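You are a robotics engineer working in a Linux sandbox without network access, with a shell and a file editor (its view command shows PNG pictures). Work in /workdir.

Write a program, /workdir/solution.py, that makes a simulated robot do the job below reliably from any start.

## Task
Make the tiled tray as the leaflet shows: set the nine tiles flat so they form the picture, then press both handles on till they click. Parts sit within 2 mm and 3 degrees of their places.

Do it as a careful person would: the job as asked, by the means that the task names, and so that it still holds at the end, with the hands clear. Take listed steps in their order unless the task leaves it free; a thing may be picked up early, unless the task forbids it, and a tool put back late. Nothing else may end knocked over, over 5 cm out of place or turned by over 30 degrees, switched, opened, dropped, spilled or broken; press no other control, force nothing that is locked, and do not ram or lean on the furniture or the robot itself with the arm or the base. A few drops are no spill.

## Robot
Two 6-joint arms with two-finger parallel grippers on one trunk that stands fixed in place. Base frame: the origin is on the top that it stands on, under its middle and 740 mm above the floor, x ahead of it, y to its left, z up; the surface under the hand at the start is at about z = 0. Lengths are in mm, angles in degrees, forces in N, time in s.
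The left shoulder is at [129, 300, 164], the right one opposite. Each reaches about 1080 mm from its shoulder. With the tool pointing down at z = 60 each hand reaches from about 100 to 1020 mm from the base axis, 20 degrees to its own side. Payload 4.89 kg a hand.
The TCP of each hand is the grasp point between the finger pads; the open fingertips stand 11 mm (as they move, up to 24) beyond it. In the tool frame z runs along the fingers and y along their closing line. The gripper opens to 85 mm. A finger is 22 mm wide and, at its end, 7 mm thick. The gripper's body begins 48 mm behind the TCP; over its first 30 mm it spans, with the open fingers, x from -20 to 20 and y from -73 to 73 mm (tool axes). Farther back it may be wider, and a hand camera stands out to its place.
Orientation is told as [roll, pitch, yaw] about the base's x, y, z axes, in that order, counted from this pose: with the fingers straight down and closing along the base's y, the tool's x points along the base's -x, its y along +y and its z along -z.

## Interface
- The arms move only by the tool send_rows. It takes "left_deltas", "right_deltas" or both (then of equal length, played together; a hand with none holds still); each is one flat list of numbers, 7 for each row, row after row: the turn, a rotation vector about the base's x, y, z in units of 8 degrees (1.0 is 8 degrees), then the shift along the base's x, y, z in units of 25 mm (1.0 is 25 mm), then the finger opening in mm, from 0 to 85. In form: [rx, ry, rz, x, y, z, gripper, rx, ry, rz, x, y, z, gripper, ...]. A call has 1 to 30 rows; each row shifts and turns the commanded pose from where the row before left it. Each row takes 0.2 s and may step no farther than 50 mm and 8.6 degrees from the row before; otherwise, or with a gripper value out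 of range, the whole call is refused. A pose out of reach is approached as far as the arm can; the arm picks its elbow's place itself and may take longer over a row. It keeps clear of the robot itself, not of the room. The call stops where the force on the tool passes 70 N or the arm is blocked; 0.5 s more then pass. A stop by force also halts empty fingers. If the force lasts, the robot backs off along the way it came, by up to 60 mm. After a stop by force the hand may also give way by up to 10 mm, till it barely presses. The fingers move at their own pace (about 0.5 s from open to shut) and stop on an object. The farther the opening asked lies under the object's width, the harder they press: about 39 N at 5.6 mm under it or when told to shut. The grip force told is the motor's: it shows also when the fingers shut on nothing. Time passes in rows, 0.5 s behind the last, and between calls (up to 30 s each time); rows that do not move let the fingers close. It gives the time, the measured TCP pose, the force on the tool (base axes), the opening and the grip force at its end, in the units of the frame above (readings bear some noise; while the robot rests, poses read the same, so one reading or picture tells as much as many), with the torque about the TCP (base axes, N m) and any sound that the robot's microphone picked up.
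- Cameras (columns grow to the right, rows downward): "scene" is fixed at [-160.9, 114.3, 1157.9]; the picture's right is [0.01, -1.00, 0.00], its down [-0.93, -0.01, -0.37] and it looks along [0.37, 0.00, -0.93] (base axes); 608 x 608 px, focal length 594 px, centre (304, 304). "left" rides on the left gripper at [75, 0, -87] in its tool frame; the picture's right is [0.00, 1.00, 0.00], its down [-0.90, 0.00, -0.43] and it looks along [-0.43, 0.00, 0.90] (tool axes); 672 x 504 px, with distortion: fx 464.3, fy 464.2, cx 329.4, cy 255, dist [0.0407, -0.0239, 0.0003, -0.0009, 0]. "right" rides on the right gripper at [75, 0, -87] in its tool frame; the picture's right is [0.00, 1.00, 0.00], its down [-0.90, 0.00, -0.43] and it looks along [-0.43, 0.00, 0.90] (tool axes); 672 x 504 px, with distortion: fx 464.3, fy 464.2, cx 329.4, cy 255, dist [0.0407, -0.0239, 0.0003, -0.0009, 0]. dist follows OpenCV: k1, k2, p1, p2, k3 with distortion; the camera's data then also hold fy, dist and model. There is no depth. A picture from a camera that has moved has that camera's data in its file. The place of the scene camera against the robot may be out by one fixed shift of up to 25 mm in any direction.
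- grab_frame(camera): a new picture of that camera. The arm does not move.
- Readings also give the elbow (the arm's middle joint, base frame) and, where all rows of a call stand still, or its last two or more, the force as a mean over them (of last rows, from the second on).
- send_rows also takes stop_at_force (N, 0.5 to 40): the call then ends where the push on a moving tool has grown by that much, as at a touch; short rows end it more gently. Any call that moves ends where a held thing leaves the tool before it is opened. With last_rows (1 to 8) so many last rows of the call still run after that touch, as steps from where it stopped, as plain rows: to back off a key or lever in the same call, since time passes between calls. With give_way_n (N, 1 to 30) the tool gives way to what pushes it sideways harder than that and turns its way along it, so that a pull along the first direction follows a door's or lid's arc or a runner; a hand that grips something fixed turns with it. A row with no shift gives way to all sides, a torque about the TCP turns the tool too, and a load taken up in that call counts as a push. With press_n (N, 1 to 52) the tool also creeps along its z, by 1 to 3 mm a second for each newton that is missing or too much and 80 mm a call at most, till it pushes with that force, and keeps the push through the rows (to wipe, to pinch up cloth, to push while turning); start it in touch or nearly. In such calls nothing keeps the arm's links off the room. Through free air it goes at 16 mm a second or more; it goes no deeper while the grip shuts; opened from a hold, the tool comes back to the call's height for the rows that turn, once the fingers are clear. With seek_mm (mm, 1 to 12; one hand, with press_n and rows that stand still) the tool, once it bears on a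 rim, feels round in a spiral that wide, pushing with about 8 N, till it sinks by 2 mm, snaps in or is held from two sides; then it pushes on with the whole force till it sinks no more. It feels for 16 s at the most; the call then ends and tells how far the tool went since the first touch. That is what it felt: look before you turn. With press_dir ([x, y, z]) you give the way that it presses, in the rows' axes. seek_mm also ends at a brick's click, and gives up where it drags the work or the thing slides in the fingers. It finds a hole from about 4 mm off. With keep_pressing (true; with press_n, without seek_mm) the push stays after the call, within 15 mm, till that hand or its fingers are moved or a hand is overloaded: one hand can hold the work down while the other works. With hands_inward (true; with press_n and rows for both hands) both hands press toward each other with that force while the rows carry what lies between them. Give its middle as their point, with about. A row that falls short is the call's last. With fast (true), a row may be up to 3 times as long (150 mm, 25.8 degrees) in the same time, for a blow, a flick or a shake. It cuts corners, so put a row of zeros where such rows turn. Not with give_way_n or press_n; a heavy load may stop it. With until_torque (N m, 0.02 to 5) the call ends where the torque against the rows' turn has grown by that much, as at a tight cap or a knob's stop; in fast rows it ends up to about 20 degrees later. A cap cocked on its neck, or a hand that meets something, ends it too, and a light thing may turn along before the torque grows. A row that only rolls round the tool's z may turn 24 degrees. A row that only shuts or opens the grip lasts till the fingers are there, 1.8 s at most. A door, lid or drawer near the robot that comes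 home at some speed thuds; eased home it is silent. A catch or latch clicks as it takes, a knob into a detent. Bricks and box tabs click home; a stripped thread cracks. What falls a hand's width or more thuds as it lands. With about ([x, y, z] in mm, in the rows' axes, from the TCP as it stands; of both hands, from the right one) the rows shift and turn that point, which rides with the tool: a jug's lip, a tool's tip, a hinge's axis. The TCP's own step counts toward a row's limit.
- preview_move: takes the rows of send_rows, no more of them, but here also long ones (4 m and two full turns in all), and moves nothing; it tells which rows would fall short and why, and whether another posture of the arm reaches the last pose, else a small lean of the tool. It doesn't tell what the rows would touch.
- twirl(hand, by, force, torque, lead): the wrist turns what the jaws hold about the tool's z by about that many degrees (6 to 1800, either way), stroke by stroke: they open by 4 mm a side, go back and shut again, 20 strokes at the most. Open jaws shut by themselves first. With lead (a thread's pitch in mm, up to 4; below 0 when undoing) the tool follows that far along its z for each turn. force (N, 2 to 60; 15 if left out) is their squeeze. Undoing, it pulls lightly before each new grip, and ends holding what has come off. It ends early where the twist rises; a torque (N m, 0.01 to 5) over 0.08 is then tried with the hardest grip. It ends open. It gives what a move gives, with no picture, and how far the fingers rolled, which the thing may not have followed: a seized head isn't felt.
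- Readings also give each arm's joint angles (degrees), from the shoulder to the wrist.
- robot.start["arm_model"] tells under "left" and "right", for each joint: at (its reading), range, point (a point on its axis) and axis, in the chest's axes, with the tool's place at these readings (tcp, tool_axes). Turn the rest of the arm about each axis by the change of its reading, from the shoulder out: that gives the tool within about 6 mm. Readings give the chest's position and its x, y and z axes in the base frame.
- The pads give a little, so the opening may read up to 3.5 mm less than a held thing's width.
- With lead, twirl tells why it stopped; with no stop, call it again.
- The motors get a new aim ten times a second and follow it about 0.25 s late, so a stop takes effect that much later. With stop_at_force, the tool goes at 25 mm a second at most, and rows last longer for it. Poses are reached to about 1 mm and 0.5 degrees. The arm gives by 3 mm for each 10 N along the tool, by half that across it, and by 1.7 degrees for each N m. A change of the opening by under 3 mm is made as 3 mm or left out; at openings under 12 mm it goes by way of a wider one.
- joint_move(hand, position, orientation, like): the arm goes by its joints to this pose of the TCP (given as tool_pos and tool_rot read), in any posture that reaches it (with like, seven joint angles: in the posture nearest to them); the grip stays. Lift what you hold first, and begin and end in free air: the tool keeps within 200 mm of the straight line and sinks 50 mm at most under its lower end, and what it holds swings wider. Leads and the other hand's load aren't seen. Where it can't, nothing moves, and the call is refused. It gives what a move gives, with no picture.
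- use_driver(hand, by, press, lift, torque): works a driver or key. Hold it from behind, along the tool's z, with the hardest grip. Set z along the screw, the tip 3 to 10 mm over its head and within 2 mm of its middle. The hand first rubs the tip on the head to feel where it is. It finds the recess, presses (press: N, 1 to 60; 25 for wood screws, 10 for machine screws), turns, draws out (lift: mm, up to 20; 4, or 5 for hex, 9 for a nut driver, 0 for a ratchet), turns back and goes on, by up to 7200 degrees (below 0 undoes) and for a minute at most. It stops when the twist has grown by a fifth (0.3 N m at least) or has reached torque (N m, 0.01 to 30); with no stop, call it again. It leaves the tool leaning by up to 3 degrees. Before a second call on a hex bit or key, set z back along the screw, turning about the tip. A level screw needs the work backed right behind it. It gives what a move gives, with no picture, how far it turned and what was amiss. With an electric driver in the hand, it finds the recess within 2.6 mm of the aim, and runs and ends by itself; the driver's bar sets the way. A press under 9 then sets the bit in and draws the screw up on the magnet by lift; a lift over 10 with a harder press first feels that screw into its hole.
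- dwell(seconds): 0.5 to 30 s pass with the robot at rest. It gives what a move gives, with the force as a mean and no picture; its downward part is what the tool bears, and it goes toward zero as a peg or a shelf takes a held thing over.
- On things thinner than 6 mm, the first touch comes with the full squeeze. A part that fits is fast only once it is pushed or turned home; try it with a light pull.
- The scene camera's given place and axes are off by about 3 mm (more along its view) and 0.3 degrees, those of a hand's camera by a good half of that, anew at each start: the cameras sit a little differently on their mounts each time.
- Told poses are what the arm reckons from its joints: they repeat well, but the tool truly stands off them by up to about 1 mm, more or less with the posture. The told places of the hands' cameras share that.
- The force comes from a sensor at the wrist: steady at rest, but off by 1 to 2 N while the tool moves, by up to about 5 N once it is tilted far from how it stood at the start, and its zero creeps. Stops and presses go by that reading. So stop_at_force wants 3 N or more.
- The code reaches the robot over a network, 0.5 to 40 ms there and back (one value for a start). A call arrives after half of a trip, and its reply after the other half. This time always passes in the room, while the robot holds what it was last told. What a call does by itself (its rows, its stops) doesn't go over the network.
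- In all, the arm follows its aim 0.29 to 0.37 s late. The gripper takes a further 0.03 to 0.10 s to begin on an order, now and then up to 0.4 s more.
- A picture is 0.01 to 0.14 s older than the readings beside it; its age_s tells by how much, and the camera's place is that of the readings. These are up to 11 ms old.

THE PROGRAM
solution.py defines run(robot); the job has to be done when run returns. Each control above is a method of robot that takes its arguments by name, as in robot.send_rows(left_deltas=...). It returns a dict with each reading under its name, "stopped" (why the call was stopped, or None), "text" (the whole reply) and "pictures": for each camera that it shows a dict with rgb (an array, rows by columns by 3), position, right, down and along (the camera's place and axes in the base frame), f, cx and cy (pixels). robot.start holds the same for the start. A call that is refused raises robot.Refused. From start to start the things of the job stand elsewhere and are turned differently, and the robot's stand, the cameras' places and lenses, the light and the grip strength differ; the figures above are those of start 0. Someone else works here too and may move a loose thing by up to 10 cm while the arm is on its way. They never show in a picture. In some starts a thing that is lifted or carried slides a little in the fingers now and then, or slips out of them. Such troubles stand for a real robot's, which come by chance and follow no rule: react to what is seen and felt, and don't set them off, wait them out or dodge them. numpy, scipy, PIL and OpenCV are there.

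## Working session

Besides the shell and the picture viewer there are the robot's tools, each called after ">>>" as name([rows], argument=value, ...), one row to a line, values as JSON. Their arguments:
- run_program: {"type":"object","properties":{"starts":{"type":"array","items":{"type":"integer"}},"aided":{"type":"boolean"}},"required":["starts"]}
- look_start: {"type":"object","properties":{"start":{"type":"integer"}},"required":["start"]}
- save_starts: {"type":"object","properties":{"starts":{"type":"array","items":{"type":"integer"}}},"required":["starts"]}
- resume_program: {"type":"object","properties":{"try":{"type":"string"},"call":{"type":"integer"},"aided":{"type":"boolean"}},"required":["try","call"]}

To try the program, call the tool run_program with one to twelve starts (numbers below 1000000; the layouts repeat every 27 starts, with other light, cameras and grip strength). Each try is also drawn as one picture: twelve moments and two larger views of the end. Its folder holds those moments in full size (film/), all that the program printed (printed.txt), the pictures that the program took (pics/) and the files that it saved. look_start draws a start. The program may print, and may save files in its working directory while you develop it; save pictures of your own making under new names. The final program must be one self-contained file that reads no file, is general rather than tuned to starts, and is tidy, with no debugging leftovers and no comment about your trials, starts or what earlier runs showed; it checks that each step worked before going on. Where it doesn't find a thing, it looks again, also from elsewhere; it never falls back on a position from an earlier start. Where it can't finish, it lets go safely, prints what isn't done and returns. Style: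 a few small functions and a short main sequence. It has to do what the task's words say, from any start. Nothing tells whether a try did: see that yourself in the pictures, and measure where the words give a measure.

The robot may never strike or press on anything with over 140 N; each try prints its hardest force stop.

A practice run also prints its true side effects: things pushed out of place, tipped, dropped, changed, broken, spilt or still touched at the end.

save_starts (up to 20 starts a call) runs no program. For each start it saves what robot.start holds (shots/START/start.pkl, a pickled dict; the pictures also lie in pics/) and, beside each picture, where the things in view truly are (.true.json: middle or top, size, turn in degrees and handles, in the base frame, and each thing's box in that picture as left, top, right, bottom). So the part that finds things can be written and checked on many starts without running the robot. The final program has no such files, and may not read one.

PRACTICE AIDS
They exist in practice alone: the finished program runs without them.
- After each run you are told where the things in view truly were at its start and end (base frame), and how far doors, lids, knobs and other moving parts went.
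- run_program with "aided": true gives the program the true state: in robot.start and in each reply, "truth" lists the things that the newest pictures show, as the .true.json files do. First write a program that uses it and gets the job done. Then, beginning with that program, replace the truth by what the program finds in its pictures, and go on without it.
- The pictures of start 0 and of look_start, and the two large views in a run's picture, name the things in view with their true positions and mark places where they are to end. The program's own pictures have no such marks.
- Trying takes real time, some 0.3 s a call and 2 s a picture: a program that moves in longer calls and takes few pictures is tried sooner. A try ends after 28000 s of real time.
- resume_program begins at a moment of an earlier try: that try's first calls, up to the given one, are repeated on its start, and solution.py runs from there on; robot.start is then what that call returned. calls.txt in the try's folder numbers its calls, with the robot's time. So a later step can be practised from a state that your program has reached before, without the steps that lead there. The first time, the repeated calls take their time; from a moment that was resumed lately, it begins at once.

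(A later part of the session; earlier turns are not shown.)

View /workdir/pics/m2.png

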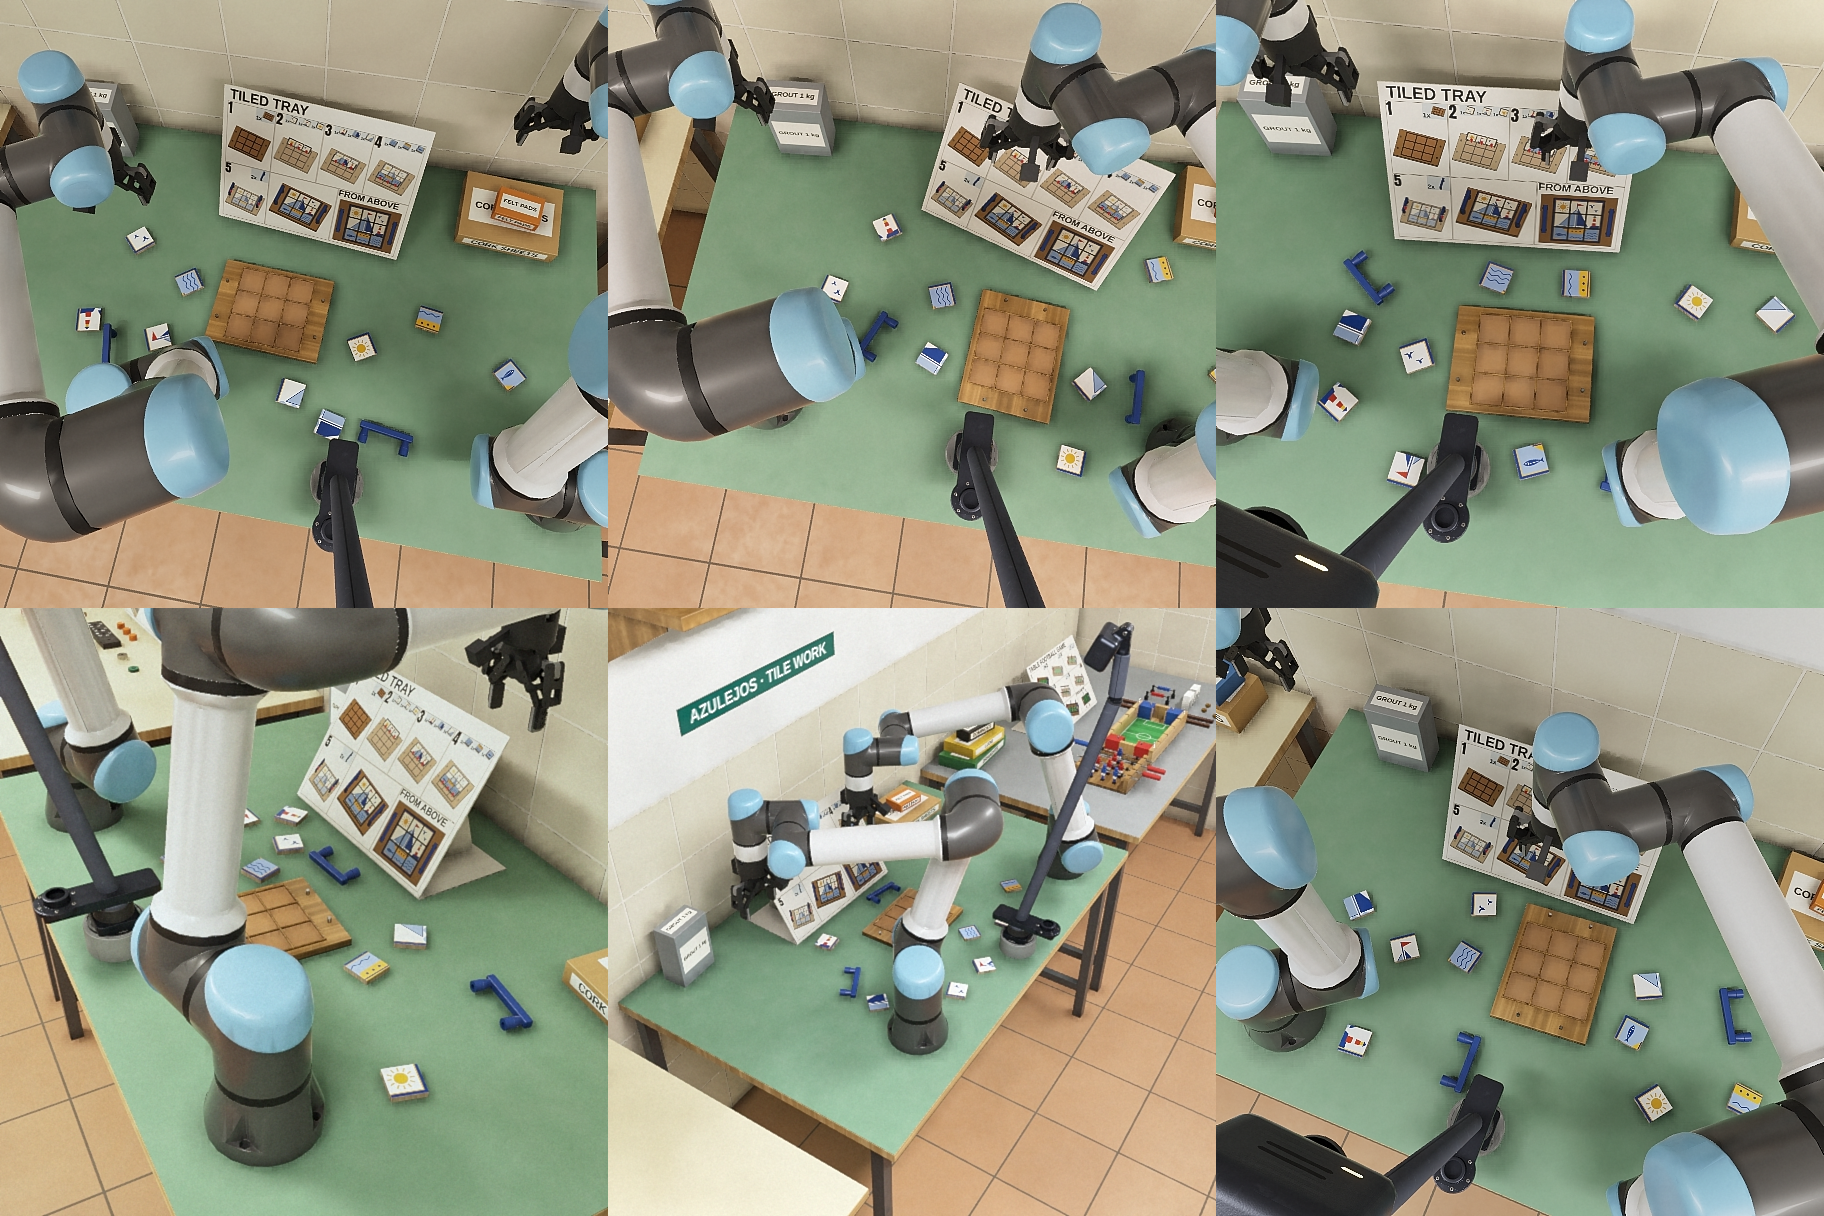

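```bash
cd /workdir; cat > explib.py <<'E'
import numpy as np, cv2, pickle
from scipy.spatial.transform import Rotation as Rot
R0=np.diag([-1.,1,-1])
def rot(r=0,p=0,y=0): return Rot.from_euler('xyz',[r,p,y],degrees=True).as_matrix()@R0
class Arm:
    def __init__(s,robot,h):
        s.r=robot;s.h=h;s.last=robot.start;s.g=85
    def pose(s):
        return np.array(s.last[s.h+'_tool_pos']),rot(*s.last[s.h+'_tool_rot'])
    def go(s,p,R=None,g=None,step=40,**kw):
        p0,Ra=s.pose()
        if R is None:R=Ra
        if g is not None:s.g=g
        rv=Rot.from_matrix(R@Ra.T).as_rotvec(degrees=True); d=np.array(p)-p0
        n=int(max(1,np.ceil(np.linalg.norm(d)/step),np.ceil(np.linalg.norm(rv)/8)))
        row=list(rv/n/8)+list(d/n/25)+[s.g]
        while n>0:
            k=min(n,30);n-=k
            s.last=s.r.send_rows(**{s.h+'_deltas':[float(v) for v in row*k]},**kw)
            if s.last['stopped']: print('stopped',s.last['stopped']);break
        return s.last
    def pic(s,name):
        r=s.r.grab_frame(camera=s.h)
        pickle.dump(r,open(name+'.pkl','wb'))
        return r
E
cat explib.py > solution.py; cat >> solution.py <<'E'
def run(robot):
    a=Arm(robot,'right')
    r=a.go([330,-150,330],rot())
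    print(r['text'],r.keys(),r['pictures'].keys())
    r=a.go([400,-170,210],rot(0,-30,9)); a.pic('leaf1')
    r=a.go([400,0,210],rot(0,-30,9)); a.pic('leaf2')
    r=a.go([400,-60,260],rot(0,-35,9)); a.pic('leaf3')
    r=a.go([460,-220,140],rot(0,-30,9)); a.pic('leaf4')
    r=a.go([400,-23,200],rot(0,25,0)); print(a.pic('b1')['text'])
    r=a.go([340,-23,90],rot(0,0,0)); a.pic('b2')
    r=a.go([260,-23,60],rot(0,0,0)); a.pic('b3')
    r=a.go([260,-23,150],rot(0,0,0))
    r=a.go([277,-188,60],rot(0,0,0)); a.pic('t1')
    r=a.go([277,-188,150],rot(0,0,0))
    print(r['text'])
    print(robot.preview_move(right_deltas=[0,0,0,-4,-5,-3,85])['text'])
    print(robot.preview_move(right_deltas=[0,0,0,-4,-5,-3,85]))
    b=Arm(robot,'left')
    b.go([400,400,300])
    b.go([340,303,80]); b.pic('h1')
    b.go([340,303,200])
E
```

```text
(no output)
```

>>> run_program(starts=[0], aided=true)

```text
start 0: the program ran to its end; ended at 22 s after 25 calls; force stops 0; side effects: none; picture: runs/004_start0/film.png
truly, at the start (base frame, mm): oak board middle [337.0, -23.0, 12.0], turned 179.0 degrees; sun tile middle [260.0, -336.0, 5.0], turned -121.0 degrees; flag tile middle [441.0, 246.0, 5.0], turned 43.0 degrees; swallow tile middle [313.0, 134.0, 5.0], turned 76.0 degrees; foresail tile middle [122.0, -108.0, 5.0], turned 29.0 degrees; mainsail tile middle [147.0, 169.0, 5.0], turned 3.0 degrees; lighthouse tile middle [157.0, 70.0, 5.0], turned -75.0 degrees; sardine tile middle [277.0, -188.0, 5.0], turned 95.0 degrees; hull tile middle [264.0, -478.0, 5.0], turned -86.0 degrees; wave tile middle [267.0, 440.0, 5.0], turned -18.0 degrees; tray handle middle [322.0, 303.0, 8.0], turned -66.0 degrees; tray handle middle [172.0, -326.0, 8.0],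 turned -1.0 degrees; grout box middle [692.0, 457.0, 85.0], turned -86.0 degrees; leaflet middle [605.0, -83.0, 133.0], turned -81.0 degrees
truly, at the end (base frame, mm): oak board middle [337.0, -23.0, 12.0], turned 179.0 degrees; sun tile middle [260.0, -336.0, 5.0], turned -121.0 degrees; flag tile middle [441.0, 246.0, 5.0], turned 43.0 degrees; swallow tile middle [313.0, 134.0, 5.0], turned 76.0 degrees; foresail tile middle [122.0, -108.0, 5.0], turned 29.0 degrees; mainsail tile middle [147.0, 169.0, 5.0], turned 3.0 degrees; lighthouse tile middle [157.0, 70.0, 5.0], turned -75.0 degrees; sardine tile middle [277.0, -188.0, 5.0], turned 95.0 degrees; hull tile middle [264.0, -478.0, 5.0], turned -86.0 degrees; wave tile middle [267.0, 440.0, 5.0], turned -18.0 degrees; tray handle middle [322.0, 303.0, 8.0], turned -66.0 degrees; tray handle middle [172.0, -326.0, 8.0], turned -1.0 degrees; leaflet middle [605.0, -83.0, 133.0], turned -81.0 degrees; grout box middle [692.0, 457.0, 85.0], turned -86.0 degrees
0.0, 0.0] degrees about the base axes)
{'stopped': None, 'text': "right hand would fall short: row 1 (row 1: the arm would meet the robot's body; short by 66.0 mm and 0.0 degrees; no clear posture reaches the last pose from here; it does with the tool turned by [-30.0, 0.0, 0.0] degrees about the base axes)", 'right hand would fall short': "row 1 (row 1: the arm would meet the robot's body; short by 66.0 mm and 0.0 degrees; no clear posture reaches the last pose from here; it does with the tool turned by [-30.0, 0.0, 0.0] degrees about the base axes)", 'truth': [{'name': 'oak board', 'centre': [337.0, -23.0, 12.0], 'size': [244.0, 188.0, 24.0], 'yaw': 179.0, 'tilt': 0, 'foot_top_z': [0.0, 24.0]}, {'name': 'sun tile', 'centre': [260.0, -336.0, 5.0], 'size':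 [50.0, 50.0, 10.0], 'yaw': -121.0, 'tilt': 0, 'foot_top_z': [0.0, 10.0]}, {'name': 'flag tile', 'centre': [441.0, 246.0, 5.0], 'size': [50.0, 50.0, 10.0], 'yaw': 43.0, 'tilt': 0, 'foot_top_z': [0.0, 10.0]}, {'name': 'swallow tile', 'centre': [313.0, 134.0, 5.0], 'size': [50.0, 50.0, 10.0], 'yaw': 76.0, 'tilt': 0, 'foot_top_z': [0.0, 10.0]}, {'name': 'foresail tile', 'centre': [122.0, -108.0, 5.0], 'size': [50.0, 50.0, 10.0], 'yaw': 29.0, 'tilt': 0, 'foot_top_z': [0.0, 10.0]}, {'name': 'mainsail tile', 'centre': [147.0, 169.0, 5.0], 'size': [50.0, 50.0, 10.0], 'yaw': 3.0, 'tilt': 0, 'foot_top_z': [0.0, 10.0]}, {'name': 'lighthouse tile', 'centre': [157.0, 70.0, 5.0], 'size': [50.0, 50.0, 10.0], 'yaw': -75.0, 'tilt': 0, 'foot_top_z': [0.0, 10.0]}, {'name': 'sardine tile', 'centre': [277.0, -188.0, 5.0], 'size': [50.0, 50.0, 10.0], 'yaw': 95.0, 'tilt': 0, 'foot_top_z': [0.0, 10.0]}, {'name': 'hull tile', 'centre': [264.0, -478.0, 5.0], 'size': [50.0, 50.0, 10.0], 'yaw': -86.0, 'tilt': 0, 'foot_top_z': [0.0, 10.0]}, {'name': 'wave tile', 'centre': [267.0, 440.0, 5.0], 'size': [50.0, 50.0, 10.0], 'yaw': -18.0, 'tilt': 0, 'foot_top_z': [0.0, 10.0]}, {'name': 'tray handle', 'centre': [322.0, 303.0, 8.0], 'size': [18.0, 108.0, 42.0], 'yaw': -66.0, 'tilt': 94, 'foot_top_z': [-2.0, 19.0]}, {'name': 'tray handle', 'centre': [172.0, -326.0, 8.0], 'size': [18.0, 108.0, 42.0], 'yaw': -1.0, 'tilt': 94, 'foot_top_z': [-2.0, 19.0]}, {'name': 'grout box', 'centre': [692.0, 457.0, 85.0], 'size': [120.0, 70.0, 170.0], 'yaw': -86.0, 'tilt': 0, 'foot_top_z': [0.0, 170.0]}, {'name': 'leaflet', 'centre': [605.0, -83.0, 133.0], 'size': [420.0, 193.0, 265.0], 'yaw': -81.0, 'tilt': 0, 'foot_top_z': [0.0, 265.0]}], 'pictures': {}}
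```

```bash
cd /workdir; ls -R runs/004_start0 | head -80; cat runs/004_start0/calls.txt | cut -c1-200; head -c 2500 runs/004_start0/printed.txt
```

```text
runs/004_start0:
b1.pkl
b2.pkl
b3.pkl
calls.txt
film
film.png
h1.pkl
leaf1.pkl
leaf2.pkl
leaf3.pkl
leaf4.pkl
pics
printed.txt
solution.py
t1.pkl

runs/004_start0/film:
00_0s.png
01_0s.png
02_6s.png
03_6s.png
04_11s.png
05_11s.png
06_17s.png
07_17s.png
08_22s.png
09_22s.png
10_22s.png
11_22s.png

runs/004_start0/pics:
000_left.json
000_left.png
000_right.json
000_right.png
000_scene.json
000_scene.png
003_right.json
003_right.png
005_right.json
005_right.png
008_right.json
008_right.png
010_right.json
010_right.png
012_right.json
012_right.png
015_right.json
015_right.png
017_right.json
017_right.png
020_right.json
020_right.png
027_left.json
027_left.png
1 1.6 s send_rows
2 3.0 s send_rows
3 3.1 s grab_frame
4 4.7 s send_rows
5 4.7 s grab_frame
6 5.7 s send_rows
7 5.8 s grab_frame
8 7.6 s send_rows
9 7.6 s grab_frame
10 9.8 s send_rows
11 9.8 s grab_frame
12 11.2 s send_rows
13 11.2 s grab_frame
14 12.6 s send_rows
15 12.6 s grab_frame
16 13.8 s send_rows
17 15.4 s send_rows
18 15.5 s grab_frame
19 16.7 s send_rows
20 16.7 s preview_move
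21 16.8 s preview_move
22 18.8 s send_rows
23 20.9 s send_rows
24 20.9 s grab_frame
25 22.4 s send_rows
t: 1.6
left_tool_pos: [577.7, 562.8, 266.9]
left_tool_rot: [0.0, 0.0, 0.0]
left_force: [0.1, 0.1, -0.2]
left_wrist_torque: [-0.01, 0.01, 0.0]
left_finger_gap: 85.1
left_grip_force: 0.1
left_joint angles: [-29.9, 4.9, 0.0, 96.7, 101.6, 90.0, -29.9]
left_elbow: [94.9, 432.1, 588.1]
right_tool_pos: [330.0, -150.8, 330.1]
right_tool_rot: [0.2, -0.2, 0.0]
right_force: [-0.7, -0.2, 0.0]
right_wrist_torque: [0.02, -0.09, 0.0]
right_finger_gap: 85.1
right_grip_force: 0.0
right_joint angles: [24.3, -18.7, 0.0, 108.0, 89.5, 89.9, 24.3]
right_elbow: [-66.9, -470.0, 566.9]
right joints allow a turn about the tool's z of: [150.0, -200.0]
chest position: [-0.1, -0.1, 163.9]
chest axes: [[1.0, -0.0001, 0.0], [0.0001, 1.0, 0.0], [0.0, 0.0, 1.0]] dict_keys(['stopped', 'text', 't', 'left_tool_pos', 'left_tool_rot', 'left_force', 'left_wrist_torque', 'left_finger_gap', 'left_grip_force', 'left_joint angles', 'left_elbow', 'right_tool_pos', 'right_tool_rot', 'right_force', 'right_wrist_torque', 'right_finger_gap', 'right_grip_force', 'right_joint angles', 'right_elbow', "right joints allow a turn about the tool's z of", 'chest position', 'chest axes', 'truth', 'pictures']) dict_keys([])
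taken
t: 16.7
left_tool_pos: [577.6, 562.6, 266.8]
left_tool_rot: [0.0, 0.0, 0.0]
left_force: [0.2, -0.1, -0.4]
left_wrist_torque: [0.01, 0.03, 0.0]
left_finger_gap: 85.1
left_grip_force: 0.1
left_joint angles: [-29.9, 4.8, 0.0, 96.7, 101.6, 90.0, -29.9]
left_elbow: [95.0, 431.9, 588.1]
right_tool_pos: [277.6, -188.0, 150.3]
right_tool_rot: [-0.1, 0.0, 0.0]
right_force: [-0.3, 0.1, -0.4]
right_wrist_torque: [0.0, -0.04, -0.01]
right_finger_gap: 85.1
right_grip_force: 0.1
right_joint angles: [22.1, -23.3, 0.0, 137.7, 114.3, 90.1, 22.0]
right_elbow: [-98.0, -477.0, 554.1]
right joints allow a turn about the tool's z of: [150.0, -190.0]
chest position: [-0.1, -0.1, 163.9]
chest axes: [[1.0, 0.0, 0.0], [0.0, 1.0, 0.0], [0.0, 0.0, 1.0]]
right hand would fall short: row 1 (row 1: the arm would meet the robot's body; short by 66.0 mm and 0.0 degrees; no clear posture reaches the last pose from here; it does with the tool turned by [-30.0, 0.0, 0.0] degrees about the base axes)
{'stopped': None, 'text': "right hand would fall short: row 1 (row 1: the arm would meet the robot's body; short by 66.0 mm and 0.0 degrees; no clear posture reaches the last pose from here; it does with the tool turned by [-30.0, 0.0, 0.0] degrees about the base axes)", 'right hand would fall short': "row 1 (row 1: the arm wou
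```

```bash
cd /workdir; python3 -c "
import cv2, numpy as np
P='runs/004_start0/pics/'
ims=[cv2.imread(P+n+'_right.png')[::-1,::-1] for n in ['003','005','008','010']]
cv2.imwrite('pics/a.png',np.vstack([np.hstack(ims[:2]),np.hstack(ims[2:])]))
ims=[cv2.imread(P+n+'.png') for n in ['012_right','015_right','020_right','027_left']]
cv2.imwrite('pics/b.png',np.vstack([np.hstack(ims[:2]),np.hstack(ims[2:])]))
"
```

```text
(no output)
```

View /workdir/pics/a.png

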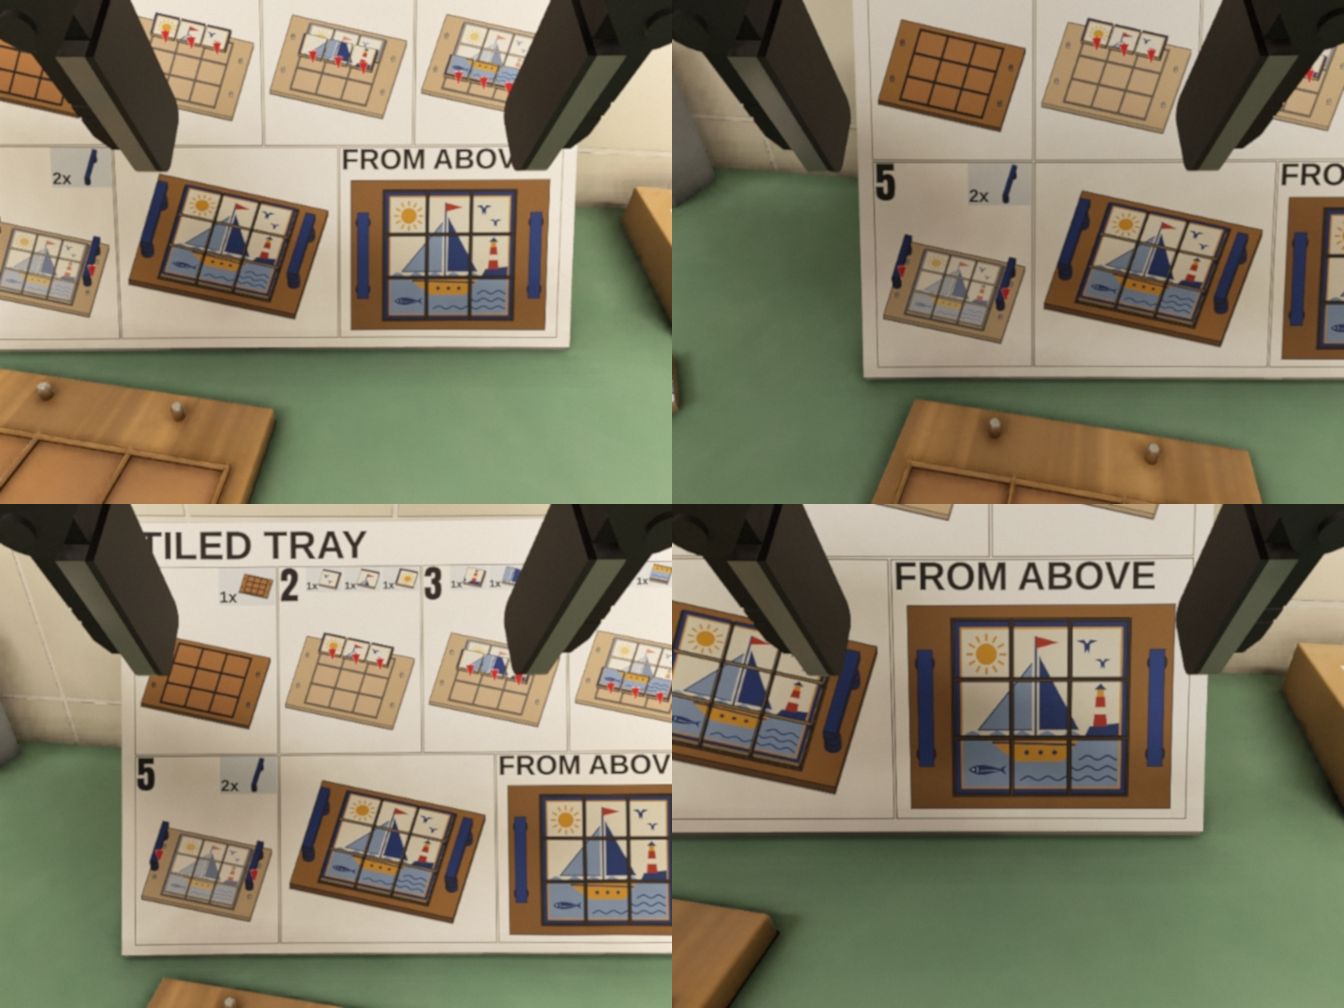

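View /workdir/pics/b.png

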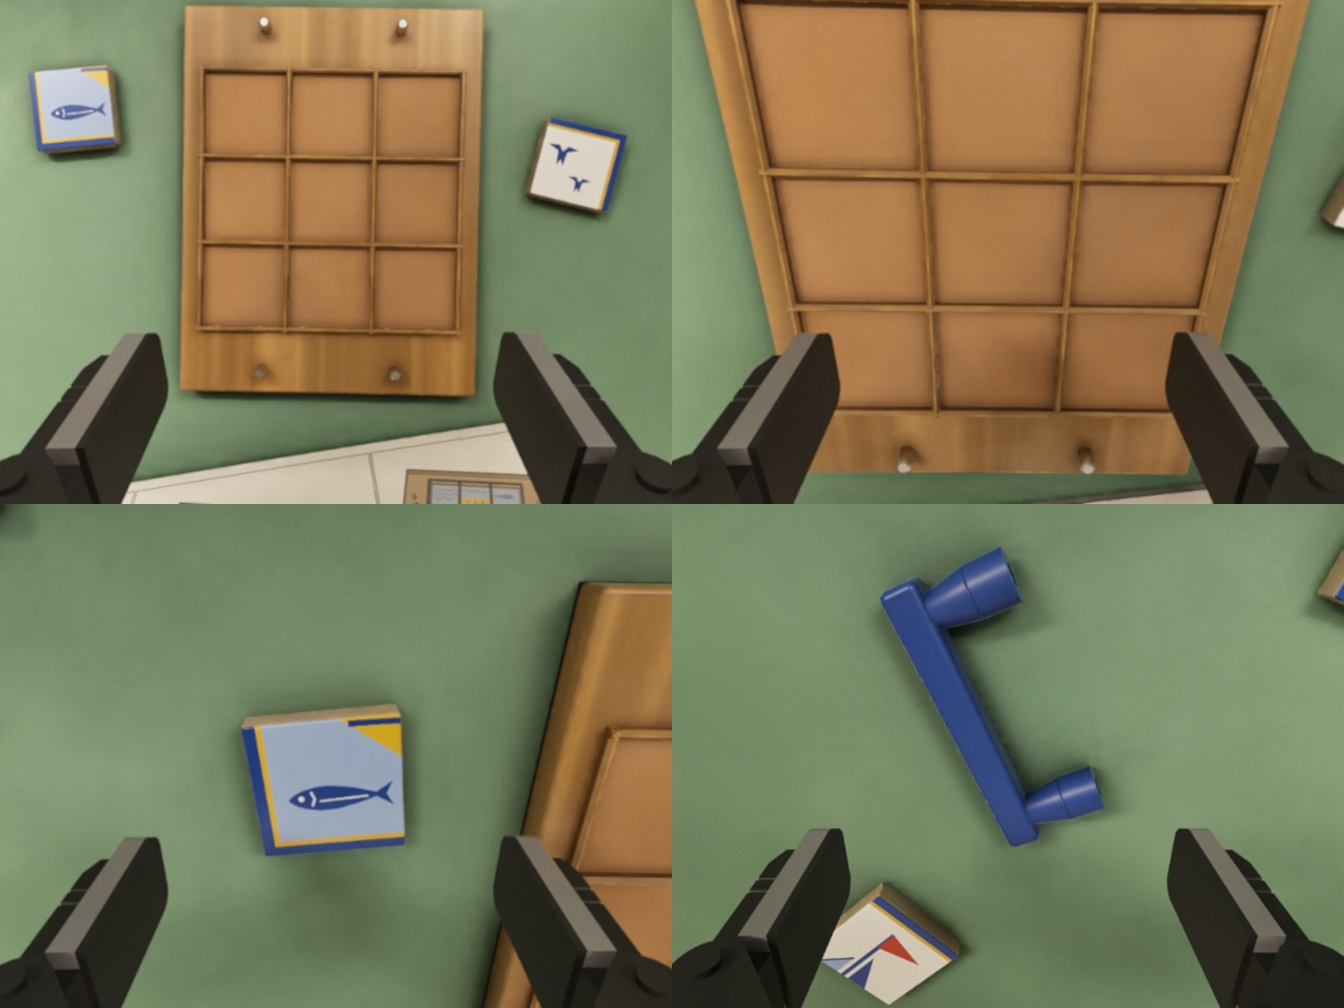

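```bash
cd /workdir; cat explib.py > solution.py; cat >> solution.py <<'E'
def Rz(a): return Rot.from_euler('z',a,degrees=True).as_matrix()
def look(a,pt,dist,yaw,pitch,name):
    R=rot(0,pitch,yaw)
    al=R@np.array([-.43,0,.9028]); cam=np.array(pt)-al*dist
    a.go(cam-R@np.array([75,0,-87.]),R); a.r.dwell(seconds=0.5); a.pic(name)
def run(robot):
    a=Arm(robot,'right'); b=Arm(robot,'left')
    T={t['name']:t for t in robot.start['truth']}
    # fingertip touches
    a.go([400,-330,200]); 
    for g in [85,70,60,50,35,18,0]:
        a.go([400,-330,32],rot(),g=g); a.go([400,-330,32]); a.go([400,-330,32]); a.pic(f'g{g}')
        r=a.go([400,-330,5],step=1.0,stop_at_force=4)
        r2=robot.dwell(seconds=0.5); a.last=r2
        print('gap',g,r['right_finger_gap'],r['right_tool_pos'],r['right_force'],r2['right_tool_pos'],r2['right_force'],r['t'])
    a.go([400,-330,60])
    # pocket floor, board top, rib, peg
    for n,p in [('floor',[337,-23]),('top',[232,-23]),('rib',[337,-50]),('peg',[230,-63])]:
        a.go(p+[60],rot(),g=0)
        r=a.go(p+[30],step=1.0,stop_at_force=4)
        r2=robot.dwell(seconds=0.5); a.last=r2
        print(n,r['right_tool_pos'],r['right_force'],r2['right_tool_pos'],r2['right_force'])
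        a.go(p+[60])
    a.go([300,-23,120],g=85)
    look(a,[337,-23,12],260,0,25.5,'bA')
    look(a,[337,-23,12],260,90,25.5,'bB')
    look(a,[337,-23,12],260,-60,25.5,'bC')
    look(a,[230,-23,12],150,0,25.5,'bD')
    look(a,[230,-63,12],150,90,-10,'bE')
    a.go([330,-150,200],rot())
    for n in ['sardine','sun','foresail','lighthouse','mainsail','swallow','flag']:
        t=T[n+' tile']
        a.go(list(np.array(t['centre'][:2])+[80,0])+[150],rot(0,25.5,0))
        look(a,t['centre'][:2]+[10],150,0,25.5,n)
    a.go([400,-200,250],rot())
    a.go([400,-478,250],rot())
    look(a,T['hull tile']['centre'][:2]+[10],150,0,25.5,'hull')
    a.go([450,-478,250],rot())
    b.last=a.last
    b.go([400,440,250])
    look(b,T['wave tile']['centre'][:2]+[10],150,0,25.5,'wave')
    look(b,[322,303,9],160,0,25.5,'hA')
    look(b,[322,303,9],160,-66,25.5,'hB')
    look(b,[322,303,9],170,-66,-10,'hC')
    look(b,[322,303,9],170,24,0,'hD')
    look(b,[322,303,9],170,-156,0,'hE')
    b.go([322,303,200])
E
```

```text
(no output)
```

>>> run_program(starts=[0], aided=true)

```text
start 0: the program ran to its end; ended at 175 s after 131 calls; force stops 0; side effects: none; picture: runs/005_start0/film.png
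truly, at the start (base frame, mm): oak board middle [337.0, -23.0, 12.0], turned 179.0 degrees; sun tile middle [260.0, -336.0, 5.0], turned -121.0 degrees; flag tile middle [441.0, 246.0, 5.0], turned 43.0 degrees; swallow tile middle [313.0, 134.0, 5.0], turned 76.0 degrees; foresail tile middle [122.0, -108.0, 5.0], turned 29.0 degrees; mainsail tile middle [147.0, 169.0, 5.0], turned 3.0 degrees; lighthouse tile middle [157.0, 70.0, 5.0], turned -75.0 degrees; sardine tile middle [277.0, -188.0, 5.0], turned 95.0 degrees; hull tile middle [264.0, -478.0, 5.0], turned -86.0 degrees; wave tile middle [267.0, 440.0, 5.0], turned -18.0 degrees; tray handle middle [322.0, 303.0, 8.0], turned -66.0 degrees; tray handle middle [172.0, -326.0, 8.0], turned -1.0 degrees; grout box middle [692.0, 457.0, 85.0], turned -86.0 degrees; leaflet middle [605.0, -83.0, 133.0], turned -81.0 degrees
truly, at the end (base frame, mm): oak board middle [337.0, -23.0, 12.0], turned 179.0 degrees; sun tile middle [260.0, -336.0, 5.0], turned -121.0 degrees; flag tile middle [441.0, 246.0, 5.0], turned 43.0 degrees; swallow tile middle [313.0, 134.0, 5.0], turned 76.0 degrees; foresail tile middle [122.0, -108.0, 5.0], turned 29.0 degrees; mainsail tile middle [147.0, 169.0, 5.0], turned 3.0 degrees; lighthouse tile middle [157.0, 70.0, 5.0], turned -75.0 degrees; sardine tile middle [277.0, -188.0, 5.0], turned 95.0 degrees; wave tile middle [267.0, 440.0, 5.0], turned -18.0 degrees; tray handle middle [322.0, 303.0, 8.0], turned -66.0 degrees; tray handle middle [172.0, -326.0, 8.0], turned -1.0 degrees; felt pad box middle [642.0, -511.0, 55.0], turned -100.0 degrees; cork sheet box middle [642.0, -503.0, 20.0], turned -94.0 degrees; grout box middle [692.0, 457.0, 85.0], turned -86.0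 degrees
commanded pose now lies on the row's line, as far along as the tool got
gap 70 70.4 [400.0, -329.3, 16.2] [0.0, 0.3, 0.5] [400.0, -329.3, 16.2] [-0.2, 0.0, 0.0] 19.4
stopped stopped in row 16 (right hand): the force on the tool changed by as much as was asked; the commanded pose now lies on the row's line, as far along as the tool got
gap 60 60.5 [400.1, -329.6, 18.7] [0.4, 0.3, 0.6] [400.1, -329.6, 18.8] [0.2, 0.3, 0.3] 26.6
stopped stopped in row 14 (right hand): the force on the tool changed by as much as was asked; the commanded pose now lies on the row's line, as far along as the tool got
gap 50 50.4 [399.8, -329.7, 20.8] [-0.3, 0.2, 0.4] [399.8, -329.7, 20.8] [0.0, -0.3, 0.1] 33.5
stopped stopped in row 12 (right hand): the force on the tool changed by as much as was asked; the commanded pose now lies on the row's line, as far along as the tool got
gap 35 35.2 [399.5, -331.0, 22.9] [0.1, 0.5, 0.6] [399.6, -331.0, 23.0] [0.1, 0.8, 0.3] 39.8
stopped stopped in row 11 (right hand): the force on the tool changed by as much as was asked; the commanded pose now lies on the row's line, as far along as the tool got
gap 18 18.4 [399.7, -330.6, 24.0] [-0.5, 0.2, 0.4] [399.8, -330.6, 24.0] [-0.5, 0.3, 0.4] 46.5
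stopped stopped in row 11 (right hand): the force on the tool changed by as much as was asked; the commanded pose now lies on the row's line, as far along as the tool got
gap 0 0.0 [399.9, -330.1, 23.8] [0.4, -0.3, 0.5] [399.9, -330.1, 23.8] [-0.2, -0.2, -0.2] 53.2
stopped stopped in row 26 (right hand): the force on the tool changed by as much as was asked; the commanded pose now lies on the row's line, as far along as the tool got
floor [337.2, -22.7, 37.7] [-0.2, 0.0, 0.4] [337.2, -22.7, 37.7] [0.0, -0.1, 0.6]
stopped stopped in row 25 (right hand): the force on the tool changed by as much as was asked; the commanded pose now lies on the row's line, as far along as the tool got
top [231.8, -22.7, 37.6] [-0.1, 0.3, -0.4] [231.9, -22.6, 37.6] [0.1, 0.5, -1.1]
stopped stopped in row 22 (right hand): the force on the tool changed by as much as was asked; the commanded pose now lies on the row's line, as far along as the tool got
rib [337.6, -49.7, 41.6] [0.0, -0.1, 0.3] [337.7, -49.7, 41.6] [-0.4, 0.3, -0.1]
stopped stopped in row 16 (right hand): the force on the tool changed by as much as was asked; the commanded pose now lies on the row's line, as far along as the tool got
peg [229.9, -62.5, 47.6] [-0.8, 0.2, 0.3] [229.9, -62.5, 47.6] [-0.4, 0.1, 0.3]
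```

```bash
cd /workdir; grep -v "^stopped stopped in row .*changed" runs/005_start0/printed.txt | head -20; cat > vis.py <<'E'
import numpy as np, cv2, pickle
def load(f):
    d=pickle.load(open(f,'rb')); return list(d['pictures'].values())[0]
def project(p,X):
    A=np.array([p['right'],p['down'],p['along']]); c=(X-p['position'])@A.T
    x=c[...,0]/c[...,2]; y=c[...,1]/c[...,2]
    k1,k2,p1,p2,k3=p.get('dist',np.zeros(5)); r=x*x+y*y; s=1+r*(k1+r*(k2+r*k3))
    return np.stack([p['f']*(x*s+2*p1*x*y+p2*(r+2*x*x))+p['cx'],p.get('fy',p['f'])*(y*s+p1*(r+2*y*y)+2*p2*x*y)+p['cy']],-1)
def rect(p,c,yaw,z,w,h,s):
    a=np.radians(yaw); ex=np.array([np.cos(a),np.sin(a),0]); ey=np.array([-np.sin(a),np.cos(a),0])
    u,v=np.meshgrid((np.arange(int(w*s))+.5)/s-w/2,h/2-(np.arange(int(h*s))+.5)/s)
    X=np.array([c[0],c[1],z])+u[...,None]*ex+v[...,None]*ey
    m=project(p,X).astype(np.float32)
    return cv2.remap(p['rgb'],m[...,0],m[...,1],cv2.INTER_CUBIC)[...,::-1].copy()
E
python3 -c "
from vis import *
P='runs/005_start0/'
d=pickle.load(open(P+'bA.pkl','rb')); print(d.keys())
T={t['name']:t for t in pickle.load(open(P+'sun.pkl','rb'))['truth']}
import json
T={t['name']:t for t in json.load(open('shots/0/pics/000_scene.true.json'))['things']}
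ims=[]
for n in 'sun flag swallow foresail mainsail lighthouse sardine hull wave'.split():
    t=T[n+' tile']; ims.append(rect(load(P+n+'.pkl'),t['centre'],t['yaw'],10,60,60,6))
cv2.imwrite('pics/a.png',np.vstack([np.hstack(ims[i:i+3]) for i in (0,3,6)]))
ims=[cv2.imread(P+'pics/'+f) for f in []]
ims=[load(P+n+'.pkl')['rgb'][...,::-1] for n in ['bD','bE','hB','hC','hD','hE']]
cv2.imwrite('pics/b.png',np.vstack([np.hstack(ims[i:i+2]) for i in (0,2,4)]))
"
```

```text
gap 85 85.1 [401.0, -329.7, 10.9] [-0.1, -0.1, 1.1] [401.0, -329.7, 11.0] [0.0, 0.1, 0.8] 11.0
gap 70 70.4 [400.0, -329.3, 16.2] [0.0, 0.3, 0.5] [400.0, -329.3, 16.2] [-0.2, 0.0, 0.0] 19.4
gap 60 60.5 [400.1, -329.6, 18.7] [0.4, 0.3, 0.6] [400.1, -329.6, 18.8] [0.2, 0.3, 0.3] 26.6
gap 50 50.4 [399.8, -329.7, 20.8] [-0.3, 0.2, 0.4] [399.8, -329.7, 20.8] [0.0, -0.3, 0.1] 33.5
gap 35 35.2 [399.5, -331.0, 22.9] [0.1, 0.5, 0.6] [399.6, -331.0, 23.0] [0.1, 0.8, 0.3] 39.8
gap 18 18.4 [399.7, -330.6, 24.0] [-0.5, 0.2, 0.4] [399.8, -330.6, 24.0] [-0.5, 0.3, 0.4] 46.5
gap 0 0.0 [399.9, -330.1, 23.8] [0.4, -0.3, 0.5] [399.9, -330.1, 23.8] [-0.2, -0.2, -0.2] 53.2
floor [337.2, -22.7, 37.7] [-0.2, 0.0, 0.4] [337.2, -22.7, 37.7] [0.0, -0.1, 0.6]
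top [231.8, -22.7, 37.6] [-0.1, 0.3, -0.4] [231.9, -22.6, 37.6] [0.1, 0.5, -1.1]
rib [337.6, -49.7, 41.6] [0.0, -0.1, 0.3] [337.7, -49.7, 41.6] [-0.4, 0.3, -0.1]
peg [229.9, -62.5, 47.6] [-0.8, 0.2, 0.3] [229.9, -62.5, 47.6] [-0.4, 0.1, 0.3]
dict_keys(['stopped', 'text', 'taken', 'truth', 'pictures'])
```

View /workdir/pics/a.png

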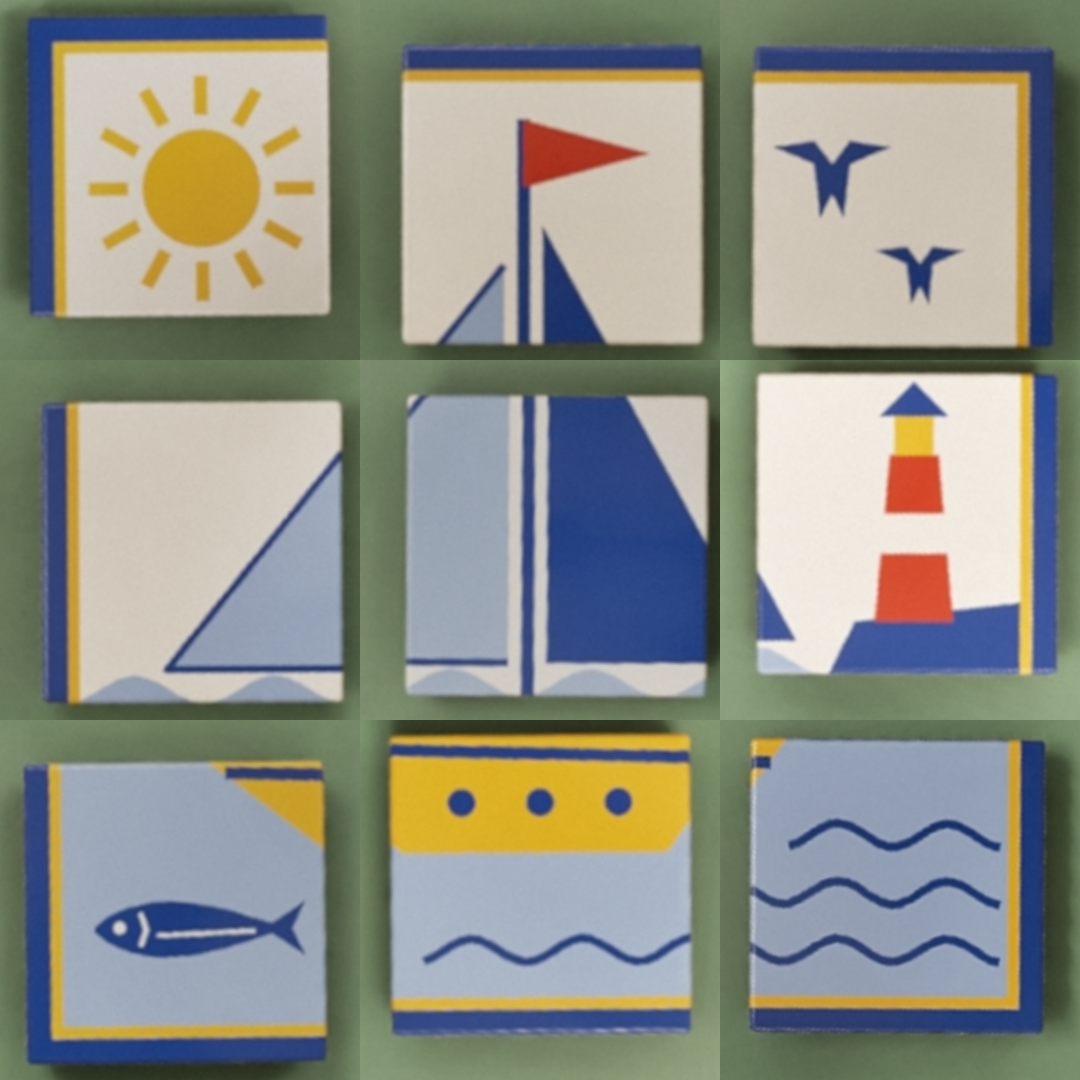

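View /workdir/pics/b.png

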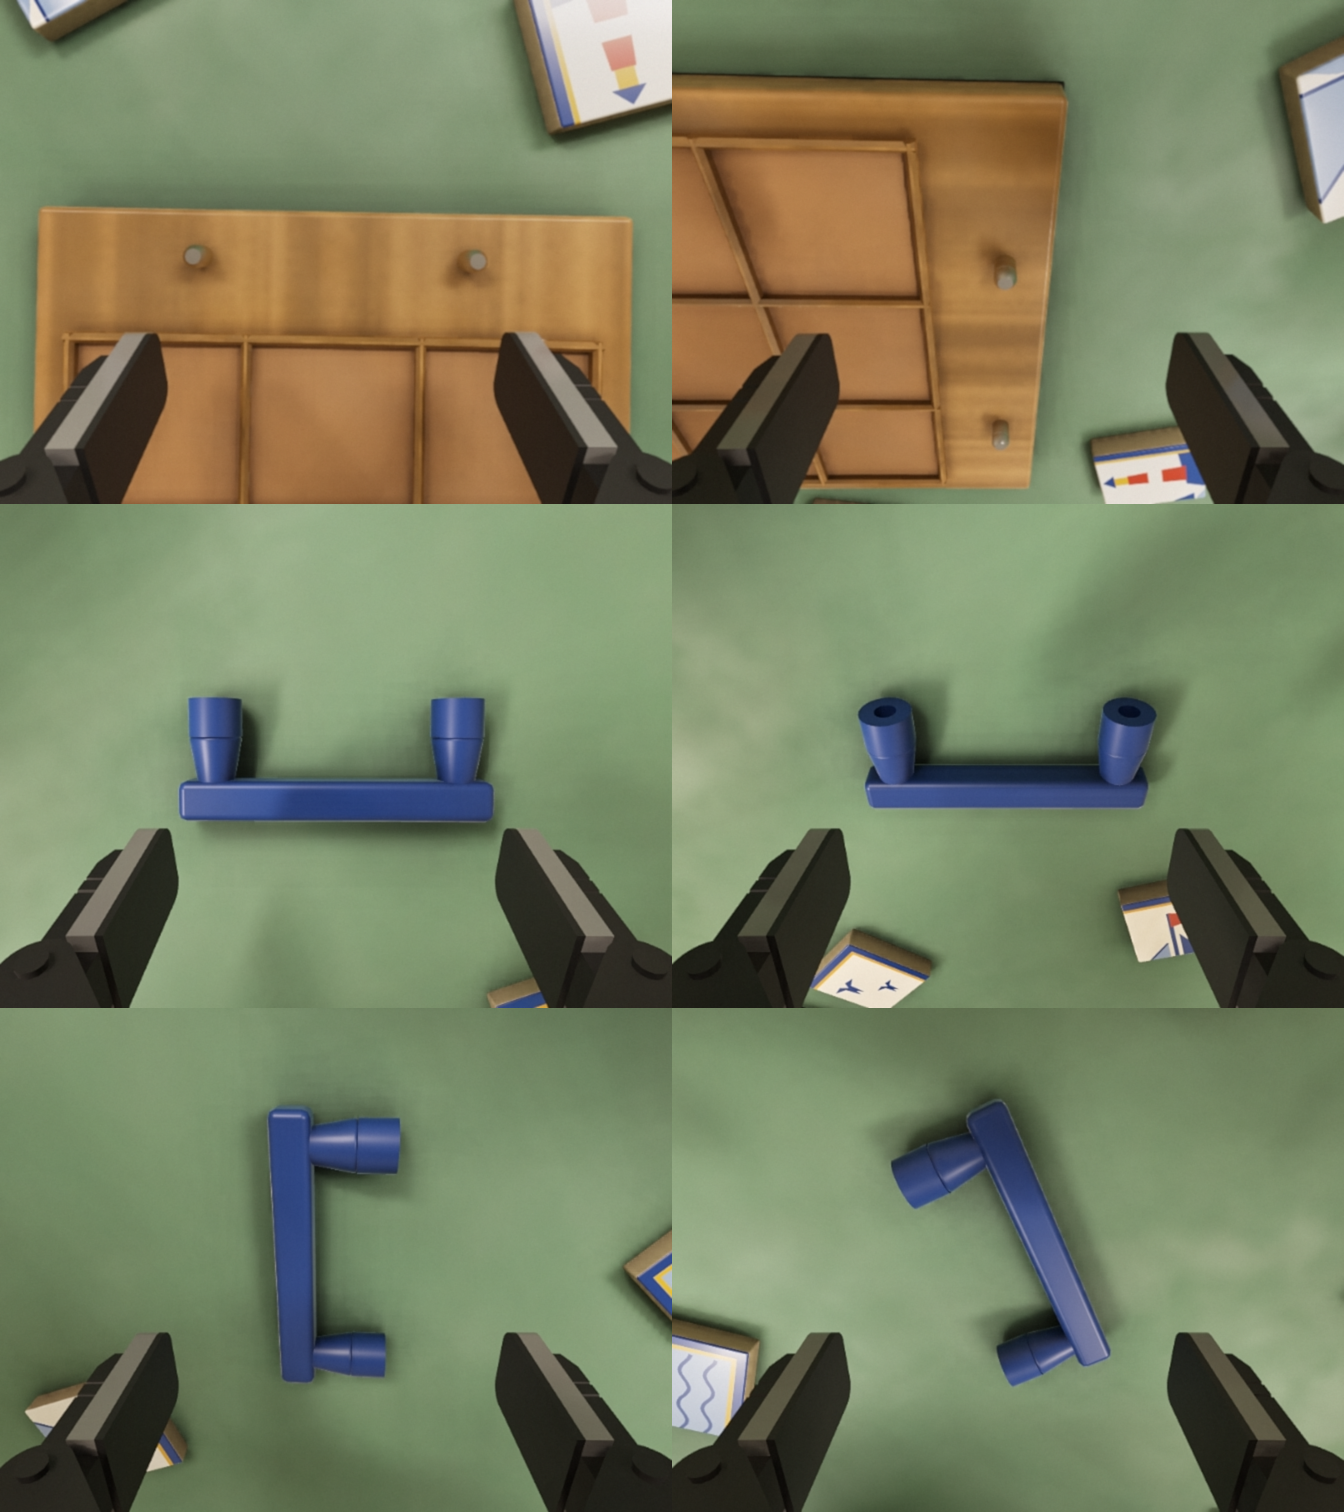

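```bash
cd /workdir; python3 -c "
from vis import *
P='runs/005_start0/'
a=rect(load(P+'bB.pkl'),[337,-23],179,18,260,200,4)
cv2.imwrite('pics/a.png',a)
g=a.astype(float).mean(2)
h=rect(load(P+'hB.pkl'),[322,303],24,8.5,130,60,8)
cv2.imwrite('pics/a.png',np.vstack([a,h]))
"
```

```text
(no output)
```

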